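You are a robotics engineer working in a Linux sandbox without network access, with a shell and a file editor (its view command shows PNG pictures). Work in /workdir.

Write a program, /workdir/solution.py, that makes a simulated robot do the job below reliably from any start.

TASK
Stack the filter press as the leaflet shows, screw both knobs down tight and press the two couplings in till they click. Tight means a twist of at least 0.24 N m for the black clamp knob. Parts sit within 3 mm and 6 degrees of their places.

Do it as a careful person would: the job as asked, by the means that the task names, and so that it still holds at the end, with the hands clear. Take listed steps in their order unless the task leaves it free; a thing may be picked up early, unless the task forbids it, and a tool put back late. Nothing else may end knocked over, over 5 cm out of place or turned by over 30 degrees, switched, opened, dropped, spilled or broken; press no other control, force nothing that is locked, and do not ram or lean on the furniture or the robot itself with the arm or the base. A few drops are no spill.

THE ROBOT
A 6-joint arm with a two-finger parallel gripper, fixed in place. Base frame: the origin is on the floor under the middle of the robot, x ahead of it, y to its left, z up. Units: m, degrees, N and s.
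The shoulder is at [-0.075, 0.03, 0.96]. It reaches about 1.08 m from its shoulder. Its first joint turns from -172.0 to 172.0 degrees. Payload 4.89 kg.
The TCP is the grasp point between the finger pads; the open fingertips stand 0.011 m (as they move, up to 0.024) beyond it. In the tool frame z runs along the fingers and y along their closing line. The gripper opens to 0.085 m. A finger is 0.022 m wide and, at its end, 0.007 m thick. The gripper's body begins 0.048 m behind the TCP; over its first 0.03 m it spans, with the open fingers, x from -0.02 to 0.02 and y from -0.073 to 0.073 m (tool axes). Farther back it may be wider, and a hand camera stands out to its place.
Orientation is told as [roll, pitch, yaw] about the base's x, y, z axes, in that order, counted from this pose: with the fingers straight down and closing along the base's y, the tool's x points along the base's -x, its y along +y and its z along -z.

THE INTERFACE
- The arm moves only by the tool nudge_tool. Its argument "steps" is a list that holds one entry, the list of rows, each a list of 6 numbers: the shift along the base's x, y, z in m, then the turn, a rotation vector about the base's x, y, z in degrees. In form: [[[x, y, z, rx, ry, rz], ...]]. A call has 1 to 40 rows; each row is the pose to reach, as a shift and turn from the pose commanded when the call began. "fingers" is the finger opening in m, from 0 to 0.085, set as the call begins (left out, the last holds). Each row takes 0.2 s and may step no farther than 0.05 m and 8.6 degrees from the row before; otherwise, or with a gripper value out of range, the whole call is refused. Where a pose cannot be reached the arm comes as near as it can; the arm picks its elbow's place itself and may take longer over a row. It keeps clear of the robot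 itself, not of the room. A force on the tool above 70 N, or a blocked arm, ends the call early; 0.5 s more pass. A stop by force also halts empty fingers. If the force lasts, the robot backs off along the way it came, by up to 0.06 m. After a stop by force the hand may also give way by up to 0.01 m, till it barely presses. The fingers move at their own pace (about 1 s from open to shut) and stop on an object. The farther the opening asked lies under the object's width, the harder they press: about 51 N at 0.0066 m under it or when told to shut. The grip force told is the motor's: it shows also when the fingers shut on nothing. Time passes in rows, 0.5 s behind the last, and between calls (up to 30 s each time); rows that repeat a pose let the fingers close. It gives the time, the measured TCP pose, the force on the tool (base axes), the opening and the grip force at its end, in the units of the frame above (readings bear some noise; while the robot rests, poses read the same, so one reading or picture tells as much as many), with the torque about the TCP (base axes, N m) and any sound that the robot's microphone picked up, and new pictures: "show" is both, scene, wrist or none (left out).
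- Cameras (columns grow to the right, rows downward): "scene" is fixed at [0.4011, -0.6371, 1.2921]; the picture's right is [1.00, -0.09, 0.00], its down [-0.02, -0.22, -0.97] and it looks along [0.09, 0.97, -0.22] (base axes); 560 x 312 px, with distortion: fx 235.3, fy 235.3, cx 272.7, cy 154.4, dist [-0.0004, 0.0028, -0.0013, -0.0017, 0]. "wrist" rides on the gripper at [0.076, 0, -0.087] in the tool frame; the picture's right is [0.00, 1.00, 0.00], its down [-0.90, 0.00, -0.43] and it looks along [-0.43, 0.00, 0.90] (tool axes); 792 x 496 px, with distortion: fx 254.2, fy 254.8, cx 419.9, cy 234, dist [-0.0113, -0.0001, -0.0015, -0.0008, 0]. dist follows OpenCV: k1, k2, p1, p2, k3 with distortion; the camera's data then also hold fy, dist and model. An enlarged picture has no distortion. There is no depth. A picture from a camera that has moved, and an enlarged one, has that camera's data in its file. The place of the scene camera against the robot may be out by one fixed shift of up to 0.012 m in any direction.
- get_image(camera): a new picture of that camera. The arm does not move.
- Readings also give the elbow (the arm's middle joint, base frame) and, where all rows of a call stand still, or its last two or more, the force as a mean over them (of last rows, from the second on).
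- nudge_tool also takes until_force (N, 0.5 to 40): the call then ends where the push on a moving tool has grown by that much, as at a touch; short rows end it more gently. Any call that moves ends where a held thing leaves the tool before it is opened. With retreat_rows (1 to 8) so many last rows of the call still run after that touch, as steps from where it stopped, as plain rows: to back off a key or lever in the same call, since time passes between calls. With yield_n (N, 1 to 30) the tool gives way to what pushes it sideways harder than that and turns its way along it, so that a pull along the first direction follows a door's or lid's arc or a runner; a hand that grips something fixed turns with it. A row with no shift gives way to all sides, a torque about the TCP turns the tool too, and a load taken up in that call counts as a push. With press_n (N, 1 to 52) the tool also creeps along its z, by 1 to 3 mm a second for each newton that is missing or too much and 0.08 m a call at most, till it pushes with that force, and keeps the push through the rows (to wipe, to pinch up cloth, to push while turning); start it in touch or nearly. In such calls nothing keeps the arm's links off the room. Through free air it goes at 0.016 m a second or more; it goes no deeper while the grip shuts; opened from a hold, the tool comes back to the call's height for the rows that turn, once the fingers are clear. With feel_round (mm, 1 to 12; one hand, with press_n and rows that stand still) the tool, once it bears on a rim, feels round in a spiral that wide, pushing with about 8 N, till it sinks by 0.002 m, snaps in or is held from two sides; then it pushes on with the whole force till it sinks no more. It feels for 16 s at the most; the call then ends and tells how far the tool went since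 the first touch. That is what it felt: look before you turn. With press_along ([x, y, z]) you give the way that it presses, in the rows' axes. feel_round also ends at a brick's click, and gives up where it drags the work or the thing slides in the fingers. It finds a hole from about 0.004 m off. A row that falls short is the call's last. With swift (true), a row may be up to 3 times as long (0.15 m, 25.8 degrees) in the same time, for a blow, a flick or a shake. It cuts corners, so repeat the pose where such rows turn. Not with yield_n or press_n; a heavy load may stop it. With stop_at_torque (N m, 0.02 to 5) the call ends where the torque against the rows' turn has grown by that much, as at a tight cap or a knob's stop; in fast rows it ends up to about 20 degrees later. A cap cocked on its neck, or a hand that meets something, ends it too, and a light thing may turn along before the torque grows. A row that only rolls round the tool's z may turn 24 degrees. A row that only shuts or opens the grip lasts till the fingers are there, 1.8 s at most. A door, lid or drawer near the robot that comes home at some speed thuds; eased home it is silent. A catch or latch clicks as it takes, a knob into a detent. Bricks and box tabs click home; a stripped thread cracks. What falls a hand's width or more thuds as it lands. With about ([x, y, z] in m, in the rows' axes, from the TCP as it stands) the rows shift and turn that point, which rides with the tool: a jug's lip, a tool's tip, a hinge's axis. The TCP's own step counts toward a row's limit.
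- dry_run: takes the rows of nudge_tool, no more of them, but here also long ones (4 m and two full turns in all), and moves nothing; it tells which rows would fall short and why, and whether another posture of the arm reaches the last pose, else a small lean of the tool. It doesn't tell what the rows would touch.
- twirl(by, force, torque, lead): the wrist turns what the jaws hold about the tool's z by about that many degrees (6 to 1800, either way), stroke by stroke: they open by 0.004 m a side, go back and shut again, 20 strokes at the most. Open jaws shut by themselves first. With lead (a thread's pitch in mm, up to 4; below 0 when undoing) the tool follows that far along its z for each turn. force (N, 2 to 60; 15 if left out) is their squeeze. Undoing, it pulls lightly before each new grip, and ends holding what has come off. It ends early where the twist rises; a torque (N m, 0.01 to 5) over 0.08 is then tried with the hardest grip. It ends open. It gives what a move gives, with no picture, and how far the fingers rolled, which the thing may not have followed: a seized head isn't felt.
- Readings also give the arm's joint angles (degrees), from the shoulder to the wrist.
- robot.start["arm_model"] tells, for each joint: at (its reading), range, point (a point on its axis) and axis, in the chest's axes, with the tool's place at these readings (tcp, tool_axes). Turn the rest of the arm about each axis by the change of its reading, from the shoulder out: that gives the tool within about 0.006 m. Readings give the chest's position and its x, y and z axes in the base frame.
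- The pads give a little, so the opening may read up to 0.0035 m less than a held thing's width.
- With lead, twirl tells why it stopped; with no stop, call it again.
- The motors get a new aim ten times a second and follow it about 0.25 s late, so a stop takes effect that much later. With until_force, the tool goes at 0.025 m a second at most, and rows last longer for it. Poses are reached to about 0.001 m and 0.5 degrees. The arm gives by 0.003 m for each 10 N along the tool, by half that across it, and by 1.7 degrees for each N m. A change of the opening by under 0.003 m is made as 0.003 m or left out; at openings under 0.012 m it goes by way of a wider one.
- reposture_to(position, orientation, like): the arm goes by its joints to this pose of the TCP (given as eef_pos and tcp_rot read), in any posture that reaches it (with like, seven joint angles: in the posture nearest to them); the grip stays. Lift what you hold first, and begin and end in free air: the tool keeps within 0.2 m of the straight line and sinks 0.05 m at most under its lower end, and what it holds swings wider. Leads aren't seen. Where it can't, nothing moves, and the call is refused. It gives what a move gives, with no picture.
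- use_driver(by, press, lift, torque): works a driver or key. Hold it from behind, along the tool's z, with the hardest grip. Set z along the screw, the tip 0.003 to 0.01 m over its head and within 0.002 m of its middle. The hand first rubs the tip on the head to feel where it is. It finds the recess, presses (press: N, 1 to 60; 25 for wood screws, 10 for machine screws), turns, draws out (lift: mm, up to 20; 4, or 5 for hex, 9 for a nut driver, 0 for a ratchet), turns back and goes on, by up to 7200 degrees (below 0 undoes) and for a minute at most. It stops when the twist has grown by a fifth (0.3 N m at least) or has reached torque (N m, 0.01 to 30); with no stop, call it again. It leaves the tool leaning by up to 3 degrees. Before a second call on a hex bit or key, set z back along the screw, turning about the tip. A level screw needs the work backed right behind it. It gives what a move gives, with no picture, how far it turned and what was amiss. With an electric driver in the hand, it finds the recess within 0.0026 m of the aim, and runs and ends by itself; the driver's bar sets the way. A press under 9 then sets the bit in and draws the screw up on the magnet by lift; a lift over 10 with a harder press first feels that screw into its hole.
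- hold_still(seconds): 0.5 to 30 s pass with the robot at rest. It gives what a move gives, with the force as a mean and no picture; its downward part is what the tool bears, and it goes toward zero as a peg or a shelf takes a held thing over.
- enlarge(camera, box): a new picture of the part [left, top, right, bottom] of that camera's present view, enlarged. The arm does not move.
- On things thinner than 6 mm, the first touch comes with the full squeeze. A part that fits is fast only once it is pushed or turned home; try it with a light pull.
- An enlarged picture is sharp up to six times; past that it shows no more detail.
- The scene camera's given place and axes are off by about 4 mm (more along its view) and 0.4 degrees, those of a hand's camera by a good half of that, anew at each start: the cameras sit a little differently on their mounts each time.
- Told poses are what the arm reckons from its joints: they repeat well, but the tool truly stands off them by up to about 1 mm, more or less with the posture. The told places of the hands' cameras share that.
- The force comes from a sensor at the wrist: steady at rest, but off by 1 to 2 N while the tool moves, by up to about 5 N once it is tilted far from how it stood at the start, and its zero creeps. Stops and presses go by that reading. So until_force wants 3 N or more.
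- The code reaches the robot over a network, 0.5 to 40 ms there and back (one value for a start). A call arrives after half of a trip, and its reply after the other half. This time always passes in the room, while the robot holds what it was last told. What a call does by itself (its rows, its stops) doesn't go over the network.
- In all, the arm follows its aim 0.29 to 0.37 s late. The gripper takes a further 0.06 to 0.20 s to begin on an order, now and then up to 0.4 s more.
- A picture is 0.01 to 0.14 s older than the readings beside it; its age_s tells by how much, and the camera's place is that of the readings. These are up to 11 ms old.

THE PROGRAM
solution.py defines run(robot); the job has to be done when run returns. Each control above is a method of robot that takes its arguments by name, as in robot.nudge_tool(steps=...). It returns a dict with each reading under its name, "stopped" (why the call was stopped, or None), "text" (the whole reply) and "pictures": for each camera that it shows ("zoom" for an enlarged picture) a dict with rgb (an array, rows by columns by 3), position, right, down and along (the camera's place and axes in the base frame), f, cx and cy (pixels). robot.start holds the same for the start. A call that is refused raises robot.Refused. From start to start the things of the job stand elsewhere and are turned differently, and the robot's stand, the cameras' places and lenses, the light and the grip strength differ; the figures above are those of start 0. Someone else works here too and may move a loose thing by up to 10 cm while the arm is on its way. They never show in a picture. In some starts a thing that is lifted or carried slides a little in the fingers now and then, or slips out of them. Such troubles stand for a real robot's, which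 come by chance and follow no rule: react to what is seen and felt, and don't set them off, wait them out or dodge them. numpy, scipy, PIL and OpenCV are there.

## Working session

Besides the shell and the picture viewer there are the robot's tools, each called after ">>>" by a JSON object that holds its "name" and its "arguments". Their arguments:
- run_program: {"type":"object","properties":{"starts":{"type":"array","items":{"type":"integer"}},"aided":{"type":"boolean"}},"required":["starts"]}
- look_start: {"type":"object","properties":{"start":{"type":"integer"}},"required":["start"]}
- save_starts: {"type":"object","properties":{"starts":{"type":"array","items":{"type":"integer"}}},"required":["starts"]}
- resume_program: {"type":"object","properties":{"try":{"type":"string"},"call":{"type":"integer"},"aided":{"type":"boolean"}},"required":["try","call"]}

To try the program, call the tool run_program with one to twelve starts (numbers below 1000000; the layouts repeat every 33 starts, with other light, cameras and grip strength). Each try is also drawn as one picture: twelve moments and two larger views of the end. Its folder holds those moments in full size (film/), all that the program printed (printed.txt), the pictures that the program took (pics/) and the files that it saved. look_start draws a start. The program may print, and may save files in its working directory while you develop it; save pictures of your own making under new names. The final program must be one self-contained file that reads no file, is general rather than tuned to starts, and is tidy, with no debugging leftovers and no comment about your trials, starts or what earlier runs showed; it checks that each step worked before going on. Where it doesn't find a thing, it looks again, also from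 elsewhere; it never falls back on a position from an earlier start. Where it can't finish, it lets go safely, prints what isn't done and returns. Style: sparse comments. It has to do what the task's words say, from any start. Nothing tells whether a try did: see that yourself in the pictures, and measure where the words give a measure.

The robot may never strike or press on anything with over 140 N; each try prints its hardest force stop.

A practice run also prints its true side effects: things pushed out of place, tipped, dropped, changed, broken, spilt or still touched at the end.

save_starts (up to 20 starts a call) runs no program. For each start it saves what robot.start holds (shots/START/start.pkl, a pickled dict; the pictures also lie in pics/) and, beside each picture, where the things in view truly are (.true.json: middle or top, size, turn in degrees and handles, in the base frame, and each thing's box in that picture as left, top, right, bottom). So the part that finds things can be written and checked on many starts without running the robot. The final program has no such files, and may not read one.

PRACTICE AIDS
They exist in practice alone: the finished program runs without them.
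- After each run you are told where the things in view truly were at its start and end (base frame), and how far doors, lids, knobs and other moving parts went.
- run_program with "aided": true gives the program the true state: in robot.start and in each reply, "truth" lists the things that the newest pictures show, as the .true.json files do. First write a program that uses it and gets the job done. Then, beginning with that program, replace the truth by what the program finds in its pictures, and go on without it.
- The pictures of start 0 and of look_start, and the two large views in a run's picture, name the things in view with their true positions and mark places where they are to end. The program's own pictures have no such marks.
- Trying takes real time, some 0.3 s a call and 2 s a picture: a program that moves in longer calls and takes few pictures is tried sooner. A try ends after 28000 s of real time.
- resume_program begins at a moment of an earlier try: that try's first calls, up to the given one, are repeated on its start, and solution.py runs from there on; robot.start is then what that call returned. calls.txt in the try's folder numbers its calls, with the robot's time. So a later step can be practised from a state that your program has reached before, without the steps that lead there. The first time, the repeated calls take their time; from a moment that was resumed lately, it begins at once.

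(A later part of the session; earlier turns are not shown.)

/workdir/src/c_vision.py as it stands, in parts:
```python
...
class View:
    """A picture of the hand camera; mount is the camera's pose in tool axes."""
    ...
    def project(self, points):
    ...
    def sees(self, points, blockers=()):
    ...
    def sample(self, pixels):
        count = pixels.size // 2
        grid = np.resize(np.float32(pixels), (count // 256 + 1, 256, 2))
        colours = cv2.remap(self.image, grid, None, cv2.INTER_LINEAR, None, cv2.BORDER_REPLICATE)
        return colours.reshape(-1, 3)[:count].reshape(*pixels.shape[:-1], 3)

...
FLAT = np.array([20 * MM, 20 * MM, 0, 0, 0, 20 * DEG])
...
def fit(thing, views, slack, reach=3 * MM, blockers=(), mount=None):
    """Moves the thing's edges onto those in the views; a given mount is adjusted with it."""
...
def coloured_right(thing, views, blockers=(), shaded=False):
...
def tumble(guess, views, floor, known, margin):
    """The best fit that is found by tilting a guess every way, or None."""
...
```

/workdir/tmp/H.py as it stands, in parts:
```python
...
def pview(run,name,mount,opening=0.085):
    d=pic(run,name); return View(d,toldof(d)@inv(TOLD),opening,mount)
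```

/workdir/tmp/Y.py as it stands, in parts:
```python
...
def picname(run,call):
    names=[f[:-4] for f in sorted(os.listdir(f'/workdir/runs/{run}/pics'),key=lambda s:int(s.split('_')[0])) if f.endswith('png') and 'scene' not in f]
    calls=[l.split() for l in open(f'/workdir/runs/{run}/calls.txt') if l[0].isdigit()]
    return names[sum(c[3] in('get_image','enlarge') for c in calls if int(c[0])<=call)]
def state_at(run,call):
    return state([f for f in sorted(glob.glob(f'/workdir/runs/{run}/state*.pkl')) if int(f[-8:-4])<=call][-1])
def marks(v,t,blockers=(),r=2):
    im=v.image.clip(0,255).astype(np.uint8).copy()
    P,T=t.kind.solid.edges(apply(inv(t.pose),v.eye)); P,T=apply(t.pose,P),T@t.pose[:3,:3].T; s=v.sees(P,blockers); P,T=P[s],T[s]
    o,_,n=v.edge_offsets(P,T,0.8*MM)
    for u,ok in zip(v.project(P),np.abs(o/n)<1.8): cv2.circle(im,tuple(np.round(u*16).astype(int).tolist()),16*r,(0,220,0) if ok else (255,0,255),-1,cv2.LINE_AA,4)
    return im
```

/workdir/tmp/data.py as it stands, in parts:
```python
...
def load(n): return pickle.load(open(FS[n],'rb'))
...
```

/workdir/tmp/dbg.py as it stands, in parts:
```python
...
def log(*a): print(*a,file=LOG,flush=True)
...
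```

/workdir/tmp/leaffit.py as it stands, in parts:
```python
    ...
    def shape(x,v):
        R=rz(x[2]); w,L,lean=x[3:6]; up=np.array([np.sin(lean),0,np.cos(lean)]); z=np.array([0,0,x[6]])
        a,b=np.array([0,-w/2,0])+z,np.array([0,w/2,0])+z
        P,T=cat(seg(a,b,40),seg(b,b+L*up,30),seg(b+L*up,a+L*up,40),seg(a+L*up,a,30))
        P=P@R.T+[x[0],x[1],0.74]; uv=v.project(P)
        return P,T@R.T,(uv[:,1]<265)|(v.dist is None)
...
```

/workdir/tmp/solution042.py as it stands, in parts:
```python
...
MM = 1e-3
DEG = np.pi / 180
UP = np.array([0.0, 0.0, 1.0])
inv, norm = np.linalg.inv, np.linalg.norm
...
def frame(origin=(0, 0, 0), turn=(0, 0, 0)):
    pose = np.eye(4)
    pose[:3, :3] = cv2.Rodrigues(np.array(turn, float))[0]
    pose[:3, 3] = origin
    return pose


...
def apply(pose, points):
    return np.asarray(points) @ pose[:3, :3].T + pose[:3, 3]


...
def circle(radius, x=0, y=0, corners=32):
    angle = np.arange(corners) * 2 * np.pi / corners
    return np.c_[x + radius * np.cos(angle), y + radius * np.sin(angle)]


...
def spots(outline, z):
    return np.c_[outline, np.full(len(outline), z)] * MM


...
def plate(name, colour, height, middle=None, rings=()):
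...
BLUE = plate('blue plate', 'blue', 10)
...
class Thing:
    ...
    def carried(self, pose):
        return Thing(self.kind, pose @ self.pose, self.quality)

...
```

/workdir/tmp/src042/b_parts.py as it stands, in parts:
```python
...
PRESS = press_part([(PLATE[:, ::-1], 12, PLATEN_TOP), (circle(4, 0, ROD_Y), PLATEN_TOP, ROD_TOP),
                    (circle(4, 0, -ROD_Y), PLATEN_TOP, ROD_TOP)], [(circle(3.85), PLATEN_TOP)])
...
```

```bash
cd /workdir && cat src/c_vision.py
```

```text
# ---------------------------------------------------------------- vision

def fingertip(opening):
    """How far the fingertips stand beyond the TCP."""
    return np.sqrt(0.0575 ** 2 - (opening / 2 - 0.0055) ** 2) - 0.033


class View:
    """A picture of the hand camera; mount is the camera's pose in tool axes."""

    def __init__(self, picture, tool, opening, mount):
        self.tool, self.opening, self.load = tool, opening, []
        self.focal = np.array([picture['f'], picture.get('fy', picture['f'])])
        self.centre = np.array([picture['cx'], picture['cy']]) - 0.5
        self.distortion = picture.get('dist', np.zeros(5))
        self.remount(mount)
        self.image = cv2.GaussianBlur(np.float32(picture['rgb']), (0, 0), 0.8)
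        self.size = np.array(self.image.shape[1::-1])
        self.tone = self.bench_tone()

    def remount(self, mount):
        self.camera = self.tool @ mount
        self.eye = self.camera[:3, 3]

    def in_tool_axes(self):
        view = copy(self)
        view.tool, view.load = frame(), []
        view.remount(inv(self.tool) @ self.camera)
        return view

    @staticmethod
    def tones(rgb):
        red, green, blue = np.moveaxis(np.log(rgb + 4), -1, 0)
        return np.stack([red - green, blue - green, green], -1)

    def bench_tone(self):
        """The bench top is the largest pale green area."""
        tones = self.tones(cv2.blur(self.image, (4, 4))[:self.size[1] * 6 // 10:4, ::4]).reshape(-1, 3)
        pale = tones[(np.abs(tones[:, :2] + 0.1) < 0.2).all(1) & (tones[:, 2] > 3.8)]
        if len(pale) < 100:
            return np.median(tones, 0)
        tone = np.median(pale[np.argsort(pale[:, 0] + pale[:, 1])[:len(pale) // 6]], 0)
        for _ in range(4):
            distance = norm(pale[:, :2] - tone[:2], axis=1)
            tone = np.median(pale[distance <= max(0.05, distance.min())], 0)
        return tone

    def project(self, points):
        local = (points - self.eye) @ self.camera[:3, :3]
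        depth = np.maximum(local[..., 2], 0.01)
        x, y = np.clip(local[..., 0] / depth, -2, 2), np.clip(local[..., 1] / depth, -2, 2)
        k1, k2, p1, p2, k3 = self.distortion
        r2 = x * x + y * y
        k = 1 + r2 * (k1 + r2 * (k2 + r2 * k3))
        bent = [x * k + 2 * p1 * x * y + p2 * (r2 + 2 * x * x),
                y * k + 2 * p2 * x * y + p1 * (r2 + 2 * y * y)]
        return np.stack(bent, -1) * self.focal + self.centre

    def sees(self, points, blockers=()):
        pixels = self.project(points)
        seen = ((pixels > 3) & (pixels < self.size - 4)).all(-1)
        seen &= (points - self.eye) @ self.camera[:3, 2] > 0.03
        back, tip = inv(self.tool), fingertip(self.opening)
        eye, local = apply(back, self.eye), apply(back, points)
        for x in (12 * MM, 0, -12 * MM):
            part = (eye[0] - x) / np.maximum(eye[0] - local[..., 0], 1e-6)
            y, z = (eye[i] + part * (local[..., i] - eye[i]) for i in (1, 2))
            beside = np.abs(y) - self.opening / 2
            finger = (beside > -1 * MM) & (beside < 16 * MM + 0.8 * (tip - z)) & (z < tip + 2 * MM)
            seen &= ~((part < 1) & (finger | (z < np.minimum(np.abs(y) / 2 - 44 * MM, -30 * MM))))
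        for blocker in [*self.load, *blockers]:
            seen[seen] = ~blocker.hides(points[seen], self.eye)
        return seen

    def sample(self, pixels):
        count = pixels.size // 2
        grid = np.resize(np.float32(pixels), (count // 256 + 1, 256, 2))
        colours = cv2.remap(self.image, grid, None, cv2.INTER_LINEAR, None, cv2.BORDER_REPLICATE)
        return colours.reshape(-1, 3)[:count].reshape(*pixels.shape[:-1], 3)

    def is_colour(self, colour, points, shaded=False):
        tones = self.tones(self.sample(self.project(points))) - self.tone
        low, high = COLOURS[colour]
        return ((tones > low) & (tones < high))[..., :2 if shaded else 3].all(-1)

    def edge_offsets(self, points, tangents, reach):
        """How far the nearest edge lies from each point, and the way in which that counts."""
        pixels = self.project(points)
        slopes = np.stack([self.project(points + axis) - pixels for axis in np.eye(3) * 1e-5], -1)
        along = np.einsum('nij,nj->ni', slopes, tangents)
        along /= norm(along, axis=1)[:, None] + 1e-12
        across = along[:, ::-1] * [1, -1]
        way = np.einsum('nij,ni->nj', slopes, across) / 1e-5
        scale = norm(way, axis=1) + 1e-9
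        span = np.clip(reach * np.median(scale), 1.5, 30)
        steps = np.arange(-int(2 * span) - 3, int(2 * span) + 4) / 2
        line = pixels[:, None] + steps[:, None] * across[:, None]
        profile = sum(self.sample(line + k * along[:, None]) for k in (-1.2, 0, 1.2)) / 3
        slope = norm(profile[:, 2:] - profile[:, :-2], axis=2)
        before, here, after, steps = slope[:, :-2], slope[:, 1:-1], slope[:, 2:], steps[2:-2]
        merit = np.sqrt(here) * np.exp(-(steps / span) ** 2)
        merit *= (here >= after) & (here > before) & (here > 4)
        best = np.arange(len(points)), merit.argmax(1)
        bend = np.minimum(before[best] - 2 * here[best] + after[best], -1e-6)
        offsets = steps[best[1]] + 0.25 * (before[best] - after[best]) / bend
        noise = np.hypot(0.15 * MM, 0.45 / scale)
        return np.where(merit[best] > 0, offsets / scale, 1.0), way / scale[:, None], noise


FLAT = np.array([20 * MM, 20 * MM, 0, 0, 0, 20 * DEG])
LEVEL = np.array([20 * MM, 20 * MM, 10 * MM, 0, 0, 20 * DEG])
FREE = np.array([8 * MM, 8 * MM, 8 * MM, 15 * DEG, 15 * DEG, 15 * DEG])
HELD = np.array([5 * MM, 1 * MM, 5 * MM, 1 * DEG, 8 * DEG, 1.5 * DEG])
QUALITY = attrgetter('quality')


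def fit(thing, views, slack, reach=3 * MM, blockers=(), mount=None):
    """Moves the thing's edges onto those in the views; a given mount is adjusted with it."""
    pose, total = thing.pose, np.zeros(12)
    slack = np.r_[slack, np.repeat([6 * MM, 0.6 * DEG], 3) * (mount is not None)]
    free = slack > 0
    # The arm's own error shifts each view a little against the others.
    scatter = 0.65 * MM if mount is not None else 0.35 * MM * (len(views) > 1)
    for reach in np.geomspace(reach, max(0.8 * MM, 3 * scatter), 6 if reach > 5 * MM else 4):
        rows, offsets, noises = [], [], []
        for view in views:
            points, tangents = thing.kind.solid.edges(apply(inv(pose), view.eye))
            points, tangents = apply(pose, points), tangents @ pose[:3, :3].T
            seen = view.sees(points, blockers)
            if seen.sum() < 0.25 * len(seen):
                continue
            points, axes = points[seen], view.camera[:3, :3]
            offset, way, noise = view.edge_offsets(points, tangents[seen], reach)
            rows.append(np.c_[way, np.cross(points - pose[:3, 3], way),
                              -way @ axes, -np.cross(points - view.eye, way) @ axes])
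            offsets.append(offset)
            noises.append(noise)
        if not rows:
            return Thing(thing.kind, thing.pose)
        noise = np.maximum(np.concatenate(noises), scatter)
        rows, offset = np.vstack(rows)[:, free] / noise[:, None], np.concatenate(offsets) / noise
        prior, change = 9 / slack[free] ** 2, np.zeros(12)
        for i in range(7):
            width = np.maximum(1.5, reach * 0.7 ** i / noise)
            weighted = rows.T / (1 + ((offset - rows @ change[free]) / width) ** 2) ** 2
            change[free] = np.linalg.solve(weighted @ rows + np.diag(prior),
                                           weighted @ offset - prior * total[free])
        total += change
        pose = nudged(pose, change[:3], change[3:6])
        if mount is not None:
            mount[:] = mount @ frame(change[6:9], change[9:])
            for view in views:
                view.remount(mount)
    return Thing(thing.kind, pose, np.mean(np.abs(offset - rows @ change[free]) < 1.8))


def coloured_right(thing, views, blockers=(), shaded=False):
    if thing.kind is KNOB and thing.askew > 20 * DEG:
        return True    # its brass boss may cover the black
    for colour, points in thing.kind.probes:
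        points = apply(thing.pose, points)
        votes = np.concatenate([view.is_colour(colour, points, shaded)[view.sees(points, blockers)]
                                for view in views])
        # From some sides, glare washes out the head plate's thin ring.
        if len(votes) < len(points) / 2 or votes.mean() < (0.25 if colour == 'pink' else 0.55):
            return False
    return True


def level_grid(low, high, level, cell):
    x, y = np.meshgrid(np.arange(low[0], high[0], cell), np.arange(low[1], high[1], cell),
                       indexing='ij')
    return np.stack([x, y, np.full(x.shape, level)], -1)


def patches(view, kind, centre, half, level, blockers):
    """The areas near centre that have the kind's colour and are not too broad for it."""
    grid = level_grid(centre - half, centre + half, level, 3 * MM)
    mask = np.uint8(view.is_colour(kind.probes[0][0], grid))
    broad = np.ones((int(2.2 * kind.width / (3 * MM)) | 1,) * 2)
    mask = cv2.morphologyEx(mask, cv2.MORPH_TOPHAT, broad, borderValue=0)
    mask = ndimage.binary_opening(mask, np.ones((2, 2)))
    mask &= norm(grid - view.eye, axis=-1) < 2.6 * (view.eye[2] - level)
    mask[mask] = view.sees(grid[mask], blockers)
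    labels, _ = ndimage.label(mask, np.ones((3, 3)))
    areas = [grid[box][labels[box] == i + 1] for i, box in enumerate(ndimage.find_objects(labels))]
    return [area for area in areas if len(area) * (3 * MM) ** 2 > 0.1 * kind.width ** 2]


def edge_field(view, grid):
    """The direction of edges as a doubled angle, so that their sign does not count."""
    image = view.sample(view.project(grid))
    field = ((cv2.Sobel(image, -1, 0, 1) + 1j * cv2.Sobel(image, -1, 1, 0)) ** 2).sum(-1)
    field *= view.sees(grid) / (np.abs(field) + 60 ** 2)
    return cv2.GaussianBlur(np.float32(np.dstack([field.real, field.imag])), (0, 0), 0.8)


def search(view, kind, centre, half, floor, blockers=()):
    """Likely poses of a kind near centre: its outline is slid over the areas of its colour."""
    found = []
    for rest, level, span in kind.rests:
        points, tangents = kind.solid.edges(apply(inv(rest), 3 * UP))
        points, tangents = apply(rest, points), tangents @ rest[:3, :3].T
        near = (np.abs(points[:, 2] - level - 4 * MM) < 5 * MM) & (np.abs(tangents[:, 2]) < 0.5)
        radius = norm(points[near, :2], axis=1).max()
        cell = np.clip(radius / 22, 1 * MM, 3.5 * MM)
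        margin = int(radius / cell) + 2
        yaws = bearing(centre) + np.arange(-span / 2, span / 2, 2.4 * cell / radius)
        templates = np.zeros((len(yaws), 2 * margin + 1, 2 * margin + 1, 2), np.float32)
        for template, yaw in zip(templates, yaws):
            at = np.round(apply(frame(turn=yaw * UP), points[near])[:, :2] / cell).astype(int)
            twice = 2 * (bearing(tangents[near].T) + yaw)
            np.add.at(template, tuple(at.T + margin), -np.c_[np.cos(twice), np.sin(twice)] / len(at))
        for area in patches(view, kind, centre, half, floor + level, blockers):
            border = (margin + 6) * cell
            grid = level_grid(area.min(0) - border, area.max(0) + border, floor + level, cell)
            field = edge_field(view, grid)
            scores = [cv2.matchTemplate(field, template, cv2.TM_CCORR) for template in templates]
            best, turn = np.max(scores, 0), np.argmax(scores, 0)
            peaks = (best == ndimage.maximum_filter(best, max(5, margin // 2))) & (best > 0.14)
            for i, j in np.argwhere(peaks):
                place = grid[i + margin, j + margin] - level * UP
                found.append(Thing(kind, frame(place, yaws[turn[i, j]] * UP) @ rest, best[i, j]))
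    found.sort(key=QUALITY, reverse=True)
    return list(islice((thing for thing in found if coloured_right(thing, [view], blockers)), 6))


def recognise(kind, count, views, centre, half, floor, blockers=(), lifts=(0, 13 * MM)):
    """Up to count things of a kind near centre, on the floor or lifted off it."""
    guesses = [(guess, view.eye) for view in views
               for guess in search(view, kind, centre, half, floor + np.mean(lifts), blockers)]
    tried, found, slack = [], [], LEVEL if len(views) > 1 else FLAT
    for guess, eye in sorted(guesses, key=lambda pair: -pair[0].quality):
        ray = guess.middle - eye
        for lift in lifts:
            start = Thing(kind, nudged(guess.pose, ray / ray[2] * (lift - np.mean(lifts))))
            if any(start.same_as(other, 3 * MM) for other in tried):
                continue
            thing = fit(start, views, slack, 4 * MM + 2 * kind.solid.step, blockers)
            tried += [start, thing]
            play = 4 * MM + kind.solid.step
            resting = -play < thing.cloud[:, 2].min() - floor < max(lifts) + play
            if thing.quality > kind.match and resting and coloured_right(thing, views, blockers):
                rivals = [old for old in found if norm((old.middle - thing.middle)[:2]) < 0.9 * kind.width]
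                if all(old.quality < thing.quality for old in rivals):
                    found = [old for old in found if old not in rivals] + [thing]
        if sum(thing.quality > 0.82 for thing in found) >= count:
            break
    return sorted(found, key=QUALITY, reverse=True)[:count]


def tumble(guess, views, floor, known, margin):
    """The best fit that is found by tilting a guess every way, or None."""
    kind, middle = guess.kind, guess.middle
    fits = [fit(guess, views, FREE, 4 * MM, known)]
    tilts = (45, 90, 135, 175) if kind is KNOB else (90,) if kind is SLEEVE else (18, 36)
    turns = [0 * UP] + [tilt * DEG * heading(way * 45 * DEG) for tilt in tilts for way in range(8)]
    for _ in range(1 + 2 * (kind in (SLEEVE, KNOB))):
        if kind in (SLEEVE, KNOB):
            guess = Thing(kind, frame(middle - kind.height / 2 * UP))
        starts = [guess.turned(turn) for turn in turns]
        starts = [start.carried(frame(max(0, floor - start.cloud[:, 2].min()) * UP)) for start in starts]
        fits = sorted(fits + [fit(start, views, FREE, 8 * MM, known) for start in starts], key=QUALITY)
        if fits[-1].quality < 0.4 or fits[-1].quality > 0.7:
            break
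        middle = np.mean([thing.middle for thing in fits[-4:]], 0)
    fits = [fit(thing, views, FREE, 3 * MM, known) for thing in fits[-4:]]
    return max((thing for thing in fits
                if thing.quality > kind.match + margin and thing.cloud[:, 2].min() > floor - 4 * MM
                and coloured_right(thing, views, known, shaded=True) and not any(map(thing.overlaps, known))),
               key=QUALITY, default=None)


def lumps(kind, views, centre, floor, known):
    """Places where all views agree on a spot of a sleeve's or knob's colours and size, best first."""
    colours, cell = ('jet', 'brass') if kind is KNOB else ('white',), 4 * MM
    grids, merits = [], []
    for lift in np.arange(0.01, 0.18, 0.007):
        grid = level_grid(centre - 0.55, centre + 0.55, floor + lift, cell)
        near = norm((grid - centre)[..., :2], axis=-1) < (0.8 if lift < 0.045 else 0.14)
        hits = np.any([[view.is_colour(colour, grid[near]) for view in views] for colour in colours], 0)
        near[near] = twice = hits.sum(0) > 1
        seen = np.array([view.sees(grid[near], known) for view in views])
        share = np.zeros(near.shape, np.float32)
        share[near] = ((hits[:, twice] & seen).sum(0) / (seen.sum(0) + 0.7)) ** 2
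        inner, outer = (cv2.GaussianBlur(share, (0, 0), k * kind.width / cell) for k in (0.25, 0.7))
        grids.append(grid)
        merits.append((inner - 1.2 * outer) * (1 - 2 * lift - norm(grid - centre, axis=-1) / 2))
    merits = np.array(merits)
    peaks = merits == np.maximum(ndimage.maximum_filter(merits, 7), 0.03)
    places = np.array(grids)[peaks][np.argsort(-merits[peaks])]
    return [Thing(kind, frame(place - kind.height / 2 * UP)) for place in places]


def outlines(kind, views, centre, floor, known):
    """Poses at any height on which the views' outline searches agree, best first."""
    guesses = [guess for view, lift in product(views, np.arange(0, 0.17, 0.012))
               for guess in search(view, kind, centre, 0.55 if lift < 0.03 else 0.14, floor + lift, known)]
    middles = np.reshape([guess.middle for guess in guesses], (-1, 3))
    near = np.exp(-(norm(middles[:, None] - middles, axis=2) / (8 * MM)) ** 2)
    support = near @ [guess.quality for guess in guesses]
    for _ in guesses:
        best = support.argmax()
        support *= 1 - near[best] ** 0.2
        yield guesses[best]


def rummage(kind, views, centre, floor, known):
    """Rough matches for a part that lies tilted, overturned or on top of something."""
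    guesses = (lumps if kind in (SLEEVE, KNOB) else outlines)(kind, views, centre, floor, known)
    guesses = (guess for guess in guesses if not any(guess.same_as(other, 12 * MM) for other in known))
    return filter(None, (tumble(guess, views, floor, known, 0.02) for guess in islice(guesses, 12)))
```

```bash
cd /workdir && ./build.sh && export OMP_NUM_THREADS=1 && cat > tmp/t80.py <<'E'
from Y import *
run='047_start20'
ims=[]
for call in (128,156,175):
    j=state_at(run,call); 
    w,z=picname(run,call-1),picname(run,call); print(w,z)
    v=pview(run,w,j.arm.mount); zz=pview(run,z,j.arm.mount) if z!=w else v
    p=fit(j.press,[zz],FLAT,5*MM,[]); print(p.quality,PRESS.match,coloured_right(p,[v],[],shaded=True),(p.middle-j.press.middle)/MM,j.press.quality)
    if not ims: ims=[marks(zz,p)]
cv2.imwrite('/workdir/tmp/m.png',ims[0][...,::-1])
E
cd tmp && python3 t80.py; grep -n "PRESS = \|BASE = " -A4 ../src/b_parts.py; sed -n '/def same_as/,/^$/p' ../src/*.py
```

```text
151_wrist 152_zoom
0.7996545768566494 0.55 False [-0.0612 -1.5659  0.    ] 0.6894977168949772
181_wrist 182_zoom
0.8058925476603119 0.55 False [-0.129  -0.9543  0.    ] 0.66320293398533
203_wrist 204_zoom
0.8059440559440559 0.55 False [ 0.1382 -1.2158  0.    ] 0.7064410804392995
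92:BASE = press_part([])
93:PRESS = press_part([(PLATE[:, ::-1], 12, PLATEN_TOP), (circle(4, 0, ROD_Y), PLATEN_TOP, ROD_TOP),
94-                    (circle(4, 0, -ROD_Y), PLATEN_TOP, ROD_TOP)], [(circle(3.85), PLATEN_TOP)])
95-LEAFLET = Kind('leaflet', 'leaflet', Solid([(rectangle(0, 300, -210, 210), 0, 3)], step=10),
96-               [('steel', spots(rectangle(8, 110, -195, 195), 3))],
97-               [(frame((0, 0, 2 * MM), (0, -60 * DEG, 0)), 3 * MM, 120 * DEG)], width=420 * MM)
    def same_as(self, other, tolerance):
        if norm(self.middle - other.middle) > tolerance:
            return False
        gaps = norm(self.cloud[::8, None] - other.cloud, axis=2).min(1)
        return gaps.max() < tolerance + self.kind.solid.step / 2
```

View /workdir/tmp/m.png

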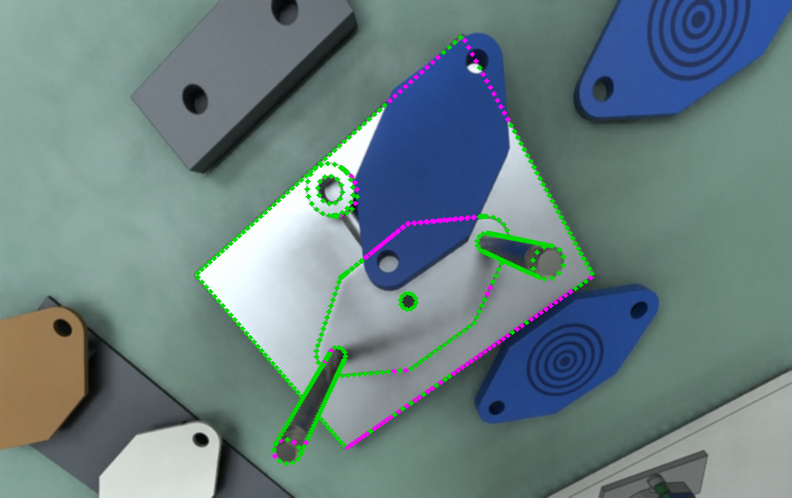

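```bash
cd /workdir && grep "UNKNOWN" runs/047_start20/log.txt | head -3 | cut -c1-400; echo; grep -h "inspect blue\|inspect head" runs/0{34,35,36,37,39,40,43,47}_*/log.txt | grep -o "inspect [a-z]* plate.*" | sed 's/q[0-9.]* tilt.*-> //' | awk '{print $2,$NF}' | sort | uniq -c | sort -k2,2 -k3n | tr '\n' ';'; echo; cat src/b_parts.py
```

```text
   UNKNOWN {'name': 'blue drain plate', 'centre': [0.68, 0.594, 0.752], 'size': [0.114, 0.056, 0.01], 'yaw': -44.0, 'tilt': 15}
   UNKNOWN {'name': 'blue drain plate', 'centre': [0.602, 0.505, 0.774], 'size': [0.114, 0.056, 0.01], 'yaw': -17.0, 'tilt': 161}
   UNKNOWN {'name': 'blue drain plate', 'centre': [0.68, 0.594, 0.752], 'size': [0.114, 0.056, 0.01], 'yaw': -44.0, 'tilt': 15}

      3 blue FALSE;     11 blue 0;      1 blue 9;      1 blue 13;      2 blue 15;      1 blue 21;
# ---------------------------------------------------------------- the parts

# Bounds on log red/green, log blue/green and log green, each less that of the bench top.
COLOURS = {
    'bench': ((-0.07, -0.07, -1.2), (0.07, 0.07, 0.6)),
    'blue': ((-2.0, 0.33, -2.0), (0.15, 2.0, 1.0)),
    'yellow': ((0.08, -4.0, -1.0), (0.6, -0.55, 1.0)),
    'brown': ((0.27, -0.52, -1.0), (0.62, -0.16, 0.6)),
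    'red': ((0.55, -0.3, -3.0), (4.0, 0.5, 0.5)),
    'pink': ((0.26, -0.15, -3.0), (4.0, 0.4, 1.0)),
    'green': ((-3.0, -1.5, -2.0), (-0.14, -0.14, 0.6)),
    'white': ((0.05, -0.02, -0.2), (0.25, 0.22, 2.0)),
    'steel': ((0.05, -0.02, -0.7), (0.25, 0.22, 2.0)),
    'black': ((0.06, -0.03, -4.0), (0.26, 0.22, -0.25)),
    'jet': ((-0.05, -0.3, -4.0), (0.42, 0.22, -0.9)),
    'brass': ((0.12, -1.2, -1.1), (0.45, -0.2, 0.6)),
}
ROD_Y, ROD_TOP, PLATEN_TOP, SOCKET_X, SOCKET_TOP = 45, 154, 36, -60, 32    # mm
STEM, WINDOW, RACK_TOP = 12, 22, 14
PLATE = hull(np.r_[rectangle(-20, 20, -28, 28), circle(11, ROD_Y), circle(11, -ROD_Y)])
STAR = circle(1, corners=24) * np.tile([[18.0], [15.6]], (12, 1))


@dataclass(eq=False)
class Kind:
    name: str
    form: str
    solid: Solid
    probes: list     # (colour, points) that tell it from its look-alikes
    rests: list      # ways to lie on the bench: pose, height of its outline, range of its turn
    height: float = 0.0
    width: float = 0.0
    match: float = 0.55    # the share of its edges that has to show

    @property
    def tilt(self):
        """How far its axis is from upright when it lies as it should."""
        return np.arccos(self.rests[0][0][2, 2])


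def spots(outline, z):
    return np.c_[outline, np.full(len(outline), z)] * MM


def lying(radius, length):
    pose = frame((-length / 2 * MM, 0, radius * MM), (0, 90 * DEG, 0))
    return [(frame(turn=yaw * UP) @ pose, radius * MM, 180 * DEG) for yaw in (0, np.pi)]


def plate(name, colour, height, middle=None, rings=()):
    holes = [circle(4.8, ROD_Y), circle(4.8, -ROD_Y)] + [circle(r) for r in rings]
    solid = Solid([(PLATE, 0, height)], [(hole, height) for hole in holes], 2.5)
    face = np.r_[circle(4, 31, corners=6), circle(4, -31, corners=6)]
    probes = [(colour, spots(face, height))]
    if middle:
        probes.append((middle, spots(circle(10.5, corners=8), height)))
    rests = [(frame(), height * MM, 180 * DEG)]
    return Kind(name, 'plate', solid, probes, rests, height * MM, 56 * MM)


def coupling(name, colour):
    barbs = [(circle(5), z) for z in (34, 38, 42)]
    solid = Solid([(circle(4.5), 0.3, STEM), (circle(8.3), STEM + 0.3, 29.5), (circle(4.2), 29.5, 46)],
                  barbs + [(circle(2.7), 46)], 1.2)
    probes = [(colour, spots(circle(6.5, corners=8), 24)), (colour, spots(circle(3.4, corners=6), 40))]
    rests = lying(8.3, 42) + [(frame(), 29.5 * MM, 1 * DEG)]
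    return Kind(name, 'coupling', solid, probes, rests, 46 * MM, 16 * MM, 0.48)


def press_part(prisms, marks=()):
    foot = [(rectangle(-74, 50, -84, 84), 0, 12), (circle(10.5, SOCKET_X), 12, SOCKET_TOP)]
    solid = Solid(foot + prisms, [(circle(5.6, SOCKET_X), SOCKET_TOP), *marks], 3.0)
    probes = [('steel', spots(np.r_[circle(12, -40, 60, 6), circle(12, -40, -60, 6)], 12))]
    return Kind('press', 'press', solid, probes, [(frame(), 12 * MM, 180 * DEG)], width=120 * MM)


BLUE = plate('blue plate', 'blue', 10)
YELLOW = plate('yellow frame', 'yellow', 10, rings=[WINDOW])
WHITE_PAD = plate('white pad', 'white', 4, 'white')
BLACK_PAD = plate('black pad', 'black', 4, 'black')
BROWN_PAD = plate('brown pad', 'brown', 4, 'brown')
HEAD = plate('head plate', 'steel', 14, 'pink', rings=[5, 9, 12])
SLEEVE = Kind('sleeve', 'sleeve', Solid([(circle(9), 0, 22)], [(circle(4.6), z) for z in (0, 22)], 1.2),
              [('white', spots(circle(7, corners=8), 20.5))],
              [(frame(), 22 * MM, 1 * DEG)], 22 * MM, 18 * MM)
KNOB = Kind('knob', 'knob',
            Solid([(circle(10), 0, 8), (STAR, 8, 21)], [(circle(4.5), z) for z in (0, 21)], 1.5),
            [('black', spots(circle(10, corners=8), 18))],
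            [(frame(), 21 * MM, 30 * DEG)], 21 * MM, 35 * MM)
GREEN = coupling('green coupling', 'green')
RED = coupling('red coupling', 'red')
BASE = press_part([])
PRESS = press_part([(PLATE[:, ::-1], 12, PLATEN_TOP), (circle(4, 0, ROD_Y), PLATEN_TOP, ROD_TOP),
                    (circle(4, 0, -ROD_Y), PLATEN_TOP, ROD_TOP)], [(circle(3.85), PLATEN_TOP)])
LEAFLET = Kind('leaflet', 'leaflet', Solid([(rectangle(0, 300, -210, 210), 0, 3)], step=10),
               [('steel', spots(rectangle(8, 110, -195, 195), 3))],
               [(frame((0, 0, 2 * MM), (0, -60 * DEG, 0)), 3 * MM, 120 * DEG)], width=420 * MM)

PADS = [WHITE_PAD, BLACK_PAD, BROWN_PAD]
STACK = [BLUE, WHITE_PAD, YELLOW, BLUE, BLACK_PAD, YELLOW, BLUE, BROWN_PAD, YELLOW, HEAD]
RECIPE = STACK + [SLEEVE, SLEEVE, KNOB, KNOB, GREEN, RED]


def seat_in_press(step):
    kind = RECIPE[step]
    level = PLATEN_TOP * MM + sum(part.height for part in STACK[:step])
    if kind.form == 'plate':
        return frame(level * UP, 90 * DEG * UP)
    if kind is GREEN:
        return frame(np.array([SOCKET_X, 0, SOCKET_TOP - STEM]) * MM)
    if kind is RED:
        return frame((level - STEM * MM) * UP)
    return frame((0, (-1) ** step * ROD_Y * MM, level + SLEEVE.height * (kind is KNOB)))


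@dataclass(eq=False)
class Thing:
    kind: Kind
    pose: np.ndarray
    quality: float = 0.0

    @property
    def cloud(self):
        return apply(self.pose, self.kind.solid.cloud)

    @property
    def middle(self):
        return apply(self.pose, self.kind.height / 2 * UP)

    @property
    def tilt(self):
        return np.arccos(np.clip(self.pose[2, 2], -1, 1))

    @property
    def askew(self):
        return abs(self.tilt - self.kind.tilt)

    def turned(self, turn):
        return self.carried(frame(self.middle, turn) @ frame(-self.middle))

    def tilted_to(self, tilt):
        return self.turned((tilt - self.tilt) * heading(bearing(self.pose[:3, 2]) + 90 * DEG))

    def settled(self, floor, play=6 * MM):
        """Laid squarely on a face or side, and on the floor, as far as it nearly lies so."""
        square = np.round(self.tilt / (90 * DEG)) * 90 * DEG
        near = abs(self.tilt - square) < (4 if self.kind.form == 'plate' else 14) * DEG
        thing = self.tilted_to(square) if near else self
        lift = thing.cloud[:, 2].min() - floor
        return thing.carried(frame(-lift * UP)) if lift < play else thing

    def gripped(self):
        """In tool axes: the fingers turn a round part that lies nearly square to them fully so."""
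        x, y, z = axis = self.pose[:3, 2]
        if self.kind.form == 'plate' or abs(y) > 0.25:
            return self
        return self.turned(np.cross(axis, (x, 0, z)))

    def carried(self, pose):
        return Thing(self.kind, pose @ self.pose, self.quality)

    def same_as(self, other, tolerance):
        if norm(self.middle - other.middle) > tolerance:
            return False
        gaps = norm(self.cloud[::8, None] - other.cloud, axis=2).min(1)
        return gaps.max() < tolerance + self.kind.solid.step / 2

    def overlaps(self, other):
        core = np.vstack([self.middle + share * (self.cloud - self.middle) for share in (0.2, 0.45, 0.65)])
        core = core[norm(core - self.middle, axis=1) > WINDOW * MM * (self.kind is YELLOW)]
        local = apply(inv(other.pose), core)
        return any((local @ faces[:, :3].T + faces[:, 3] < -0.7 * MM).all(1).any()
                   for faces in other.kind.solid.faces)

    def hides(self, points, eye):
        back = inv(self.pose)
        return self.kind.solid.hides(apply(back, points), apply(back, eye))

grep: runs/039_*/log.txt: No such file or directory
```

```bash
cd /workdir && ls runs/047_start12 | sed 's/[0-9]\+/N/' | sort | uniq -c; grep -n "dump\|pickle" tmp/dbg.py | cut -c1-260; cat tmp/H.py | head -40; grep -c "INJECT blue" runs/0{34,35,36,37,47}_*/log.txt | awk -F: '{s+=$2} END{print "inj blue",s}'; grep -h UNKNOWN runs/0{34,35,36,37,40,43,47}_*/log.txt | grep "plate\|frame" | sort -u | grep -o "name': '[a-z]* \|tilt': [0-9]*" | paste - - | awk '{print $2,$NF}' | sort | uniq -c | tr '\n' ';'
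```

```text
      1 calls.txt
      1 film
      1 film.png
     54 heldN.pkl
      1 log.txt
      2 measN.pkl
      1 pics
      1 printed.txt
      1 solution.py
     62 stateN.pkl
4:import pickle, time, os, traceback, sys
61:    if SAVE: pickle.dump((j.robot.pic[1],j.arm.pose,j.arm.opening,j.arm.mount,j.held.kind.name,b['held'].pose,j.held.pose,j.robot.truth),open(f'held{j.robot.n:04d}.pkl','wb'))
67:    if r is None or SAVE>1: pickle.dump((self.robot.pic[1],self.arm.pose,self.arm.opening,self.arm.mount,thing.kind.name,thing.pose,[(b.kind.name,b.pose) for b in blockers],self.robot.truth,view.image.astype(np.uint8),None,view.focal,view.centre,view.distor
77:    pickle.dump(dict(floor=j.floor,mount=j.arm.mount,aim=j.arm.aim,step=j.step,press=pack(j.press),leaflets=[pack(t) for t in j.leaflets],loose=[pack(t) for t in j.loose],held=pack(j.held),ground=(g.low,g.floor,g.heights.astype(np.float16),g.racks,g.fixture
89:    d=pickle.load(open(f,'rb')); real=spy.start; spy.start=dict(real,**d['start'],pictures={'wrist':dict(right=[1,0,0],down=[0,1,0],along=[0,0,1],position=[0,0,0])})
import sys; sys.path.insert(0,'/workdir/tmp')
from S import *
K={k.name:k for k in RECIPE+[PRESS,LEAFLET]}
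def held(f):
    pic,pose,op,mount,name,before,after,truth=pickle.load(open(f,'rb'))
    return View(pic,pose,op,mount),Thing(K[name],before),Thing(K[name],after),truth
def meas(f):
    pic,pose,op,mount,name,guess,bl,truth,im,told,focal,centre,dist=pickle.load(open(f,'rb'))
    z=View(pic,pose,op,mount); w=copy(z); w.image=np.float32(im); w.told=told; w.focal=focal; w.centre=centre; w.distortion=dist; w.size=np.array(im.shape[1::-1]); w.remount(mount); w.tone=w.bench_tone()
    return z,w,Thing(K[name],guess),[Thing(K[a],b) for a,b in bl],truth
def show(ims,cols=3,w=520):
    ims=[cv2.resize(i,(w,int(w*.626)),interpolation=cv2.INTER_AREA) for i in ims]
    while len(ims)%cols: ims.append(ims[0]*0)
    cv2.imwrite('/workdir/tmp/m.png',np.vstack([np.hstack(ims[i:i+cols]) for i in range(0,len(ims),cols)])[...,::-1])
def meas2(f):
    pic,pose,op,mount,name,guess,bl,truth,im,told,focal,centre,dist=pickle.load(open(f,'rb'))
    z=View(pic,pose,op,mount); w=copy(z); w.image=np.float32(im); w.focal=focal; w.centre=centre; w.distortion=dist; w.size=np.array(im.shape[1::-1]); w.tone=w.bench_tone()
    return z,w,Thing(K[name],guess),[Thing(K[a],b) for a,b in bl],truth
class R: pass
def state(f):
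    d=pickle.load(open(f,'rb')); un=lambda t:t and Thing(K[t[0]],t[1],t[2]); r=R()
    T=d['aim']; rot=Rotation.from_matrix(T[:3,:3]@np.diag([-1.,1,-1])).as_euler('xyz',degrees=True)
    r.start=dict(d['start'],eef_pos=T[:3,3],tcp_rot=rot,opening=0.085,pictures={'wrist':dict(right=[1,0,0],down=[0,1,0],along=[0,0,1],position=[0,0,0])})
    j=Job(r); j.floor=d['floor']; j.arm.mount=d['mount']; j.step=d['step']; j.press=un(d['press']); j.held=un(d['held']); j.leaflets=[un(t) for t in d['leaflets']]; j.loose=[un(t) for t in d['loose']]
    g=j.ground=Ground(np.zeros(3),0); g.low,g.floor,h,*r=d['ground']; g.heights=np.float32(h)[:699,:699]; g.racks=r[0] if r else g.racks; g.fixtures=r[1] if len(r)>1 else g.heights; return j
import json
from PIL import Image
def pic(run,name):
    d=json.load(open(f'/workdir/runs/{run}/pics/{name}.json')); d['rgb']=np.array(Image.open(f'/workdir/runs/{run}/pics/{name}.png').convert('RGB')); return d
TOLD=frame((0.076,0,-0.087))@frame(turn=Rotation.from_matrix(np.c_[[0,1,0],[-0.9026,0,-0.4304],[-0.4304,0,0.9026]]).as_rotvec())
def pview(run,name,mount,opening=0.085):
    d=pic(run,name); return View(d,toldof(d)@inv(TOLD),opening,mount)
inj blue 21
      1 'blue 0;      2 'blue 13;      1 'blue 15;      1 'blue 161;      1 'blue 21;      1 'blue 8;      1 'blue 9;      1 'yellow 15;      1 'yellow 20;      1 'yellow 21;
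```

```bash
cd /workdir/tmp && export OMP_NUM_THREADS=1 && cat > t81.py <<'E'
from Y import *
def grooves(view,plate):
    face=np.array([spots(circle(r,corners=24),10) for r in np.arange(2,17,0.5)])
    pts=apply(plate.pose,face.reshape(-1,3)); ok=view.sees(pts).reshape(face.shape[:2])
    shade=np.log(view.sample(view.project(pts))[:,2]+4).reshape(face.shape[:2])
    return np.median(np.abs(np.diff(shade,axis=0))[ok[1:]&ok[:-1]]) if ok.sum()>50 else np.nan, np.median(np.std(shade,axis=0)), ok.mean()
rows=[]
for f in sorted(glob.glob('/workdir/runs/0[34]*/held*.pkl')):
    d=pickle.load(open(f,'rb'))
    if d[4]!='blue plate' or not d[0]: continue
    v=View(*d[:4]); t=Thing(BLUE,d[6]).carried(d[1]); tr=[x for x in d[7] or [] if 'blue' in x['name']]
    tr=min(tr,key=lambda x:norm(np.array(x['centre'])-t.middle),default={})
    rows.append((f[14:],*grooves(v,t),tr.get('tilt',0)))
    if len(rows)==1: print(v.size)
rows.sort(key=lambda r:r[2]); print(len(rows)); 
for r in rows[:12]+rows[-2:]: print(r[0],np.round(r[1:],3))
print('flipped',[r for r in rows if r[4]>90])
j=state_at('047_start20',128); 
for nm in ('151_wrist','152_zoom'):
  v=pview('047_start20',nm,j.arm.mount)
  g=Thing(BLUE,frame((0.602,0.505,0.769),-17*DEG*UP)); t=tumble(g,[pview('047_start20','152_zoom',j.arm.mount)],j.floor,[],0); print(t.quality,t.tilt/DEG,grooves(v,t))
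E
timeout 500 python3 t81.py
```

```text
[792 498]
491
037_start29/held0123.pkl [0.092 0.22  1.    1.   ]
037_start29/held0204.pkl [0.09  0.222 1.    0.   ]
035_start19/held0303.pkl [0.093 0.222 1.    1.   ]
037_start29/held0335.pkl [0.091 0.223 1.    0.   ]
047_start19/held0258.pkl [0.092 0.226 1.    1.   ]
040_start34/held0095.pkl [0.091 0.226 1.    0.   ]
040_start34/held0175.pkl [0.091 0.226 1.    0.   ]
035_start19/held0097.pkl [0.091 0.226 1.    0.   ]
047_start19/held0333.pkl [0.089 0.226 1.    0.   ]
047_start22/held0238.pkl [0.088 0.228 1.    0.   ]
047_start22/held0079.pkl [0.087 0.228 1.    0.   ]
047_start22/held0320.pkl [0.084 0.228 1.    0.   ]
037_start27/held0252.pkl [0.05  0.302 1.    0.   ]
037_start1/held0261.pkl [0.084 0.304 1.    0.   ]
flipped []
0.9101123595505618 18.829220531858955 (np.float32(0.0013446808), np.float32(0.0054502427), np.float64(1.0))
0.9101123595505618 18.829220531858955 (np.float32(0.002020359), np.float32(0.0069213333), np.float64(1.0))
```

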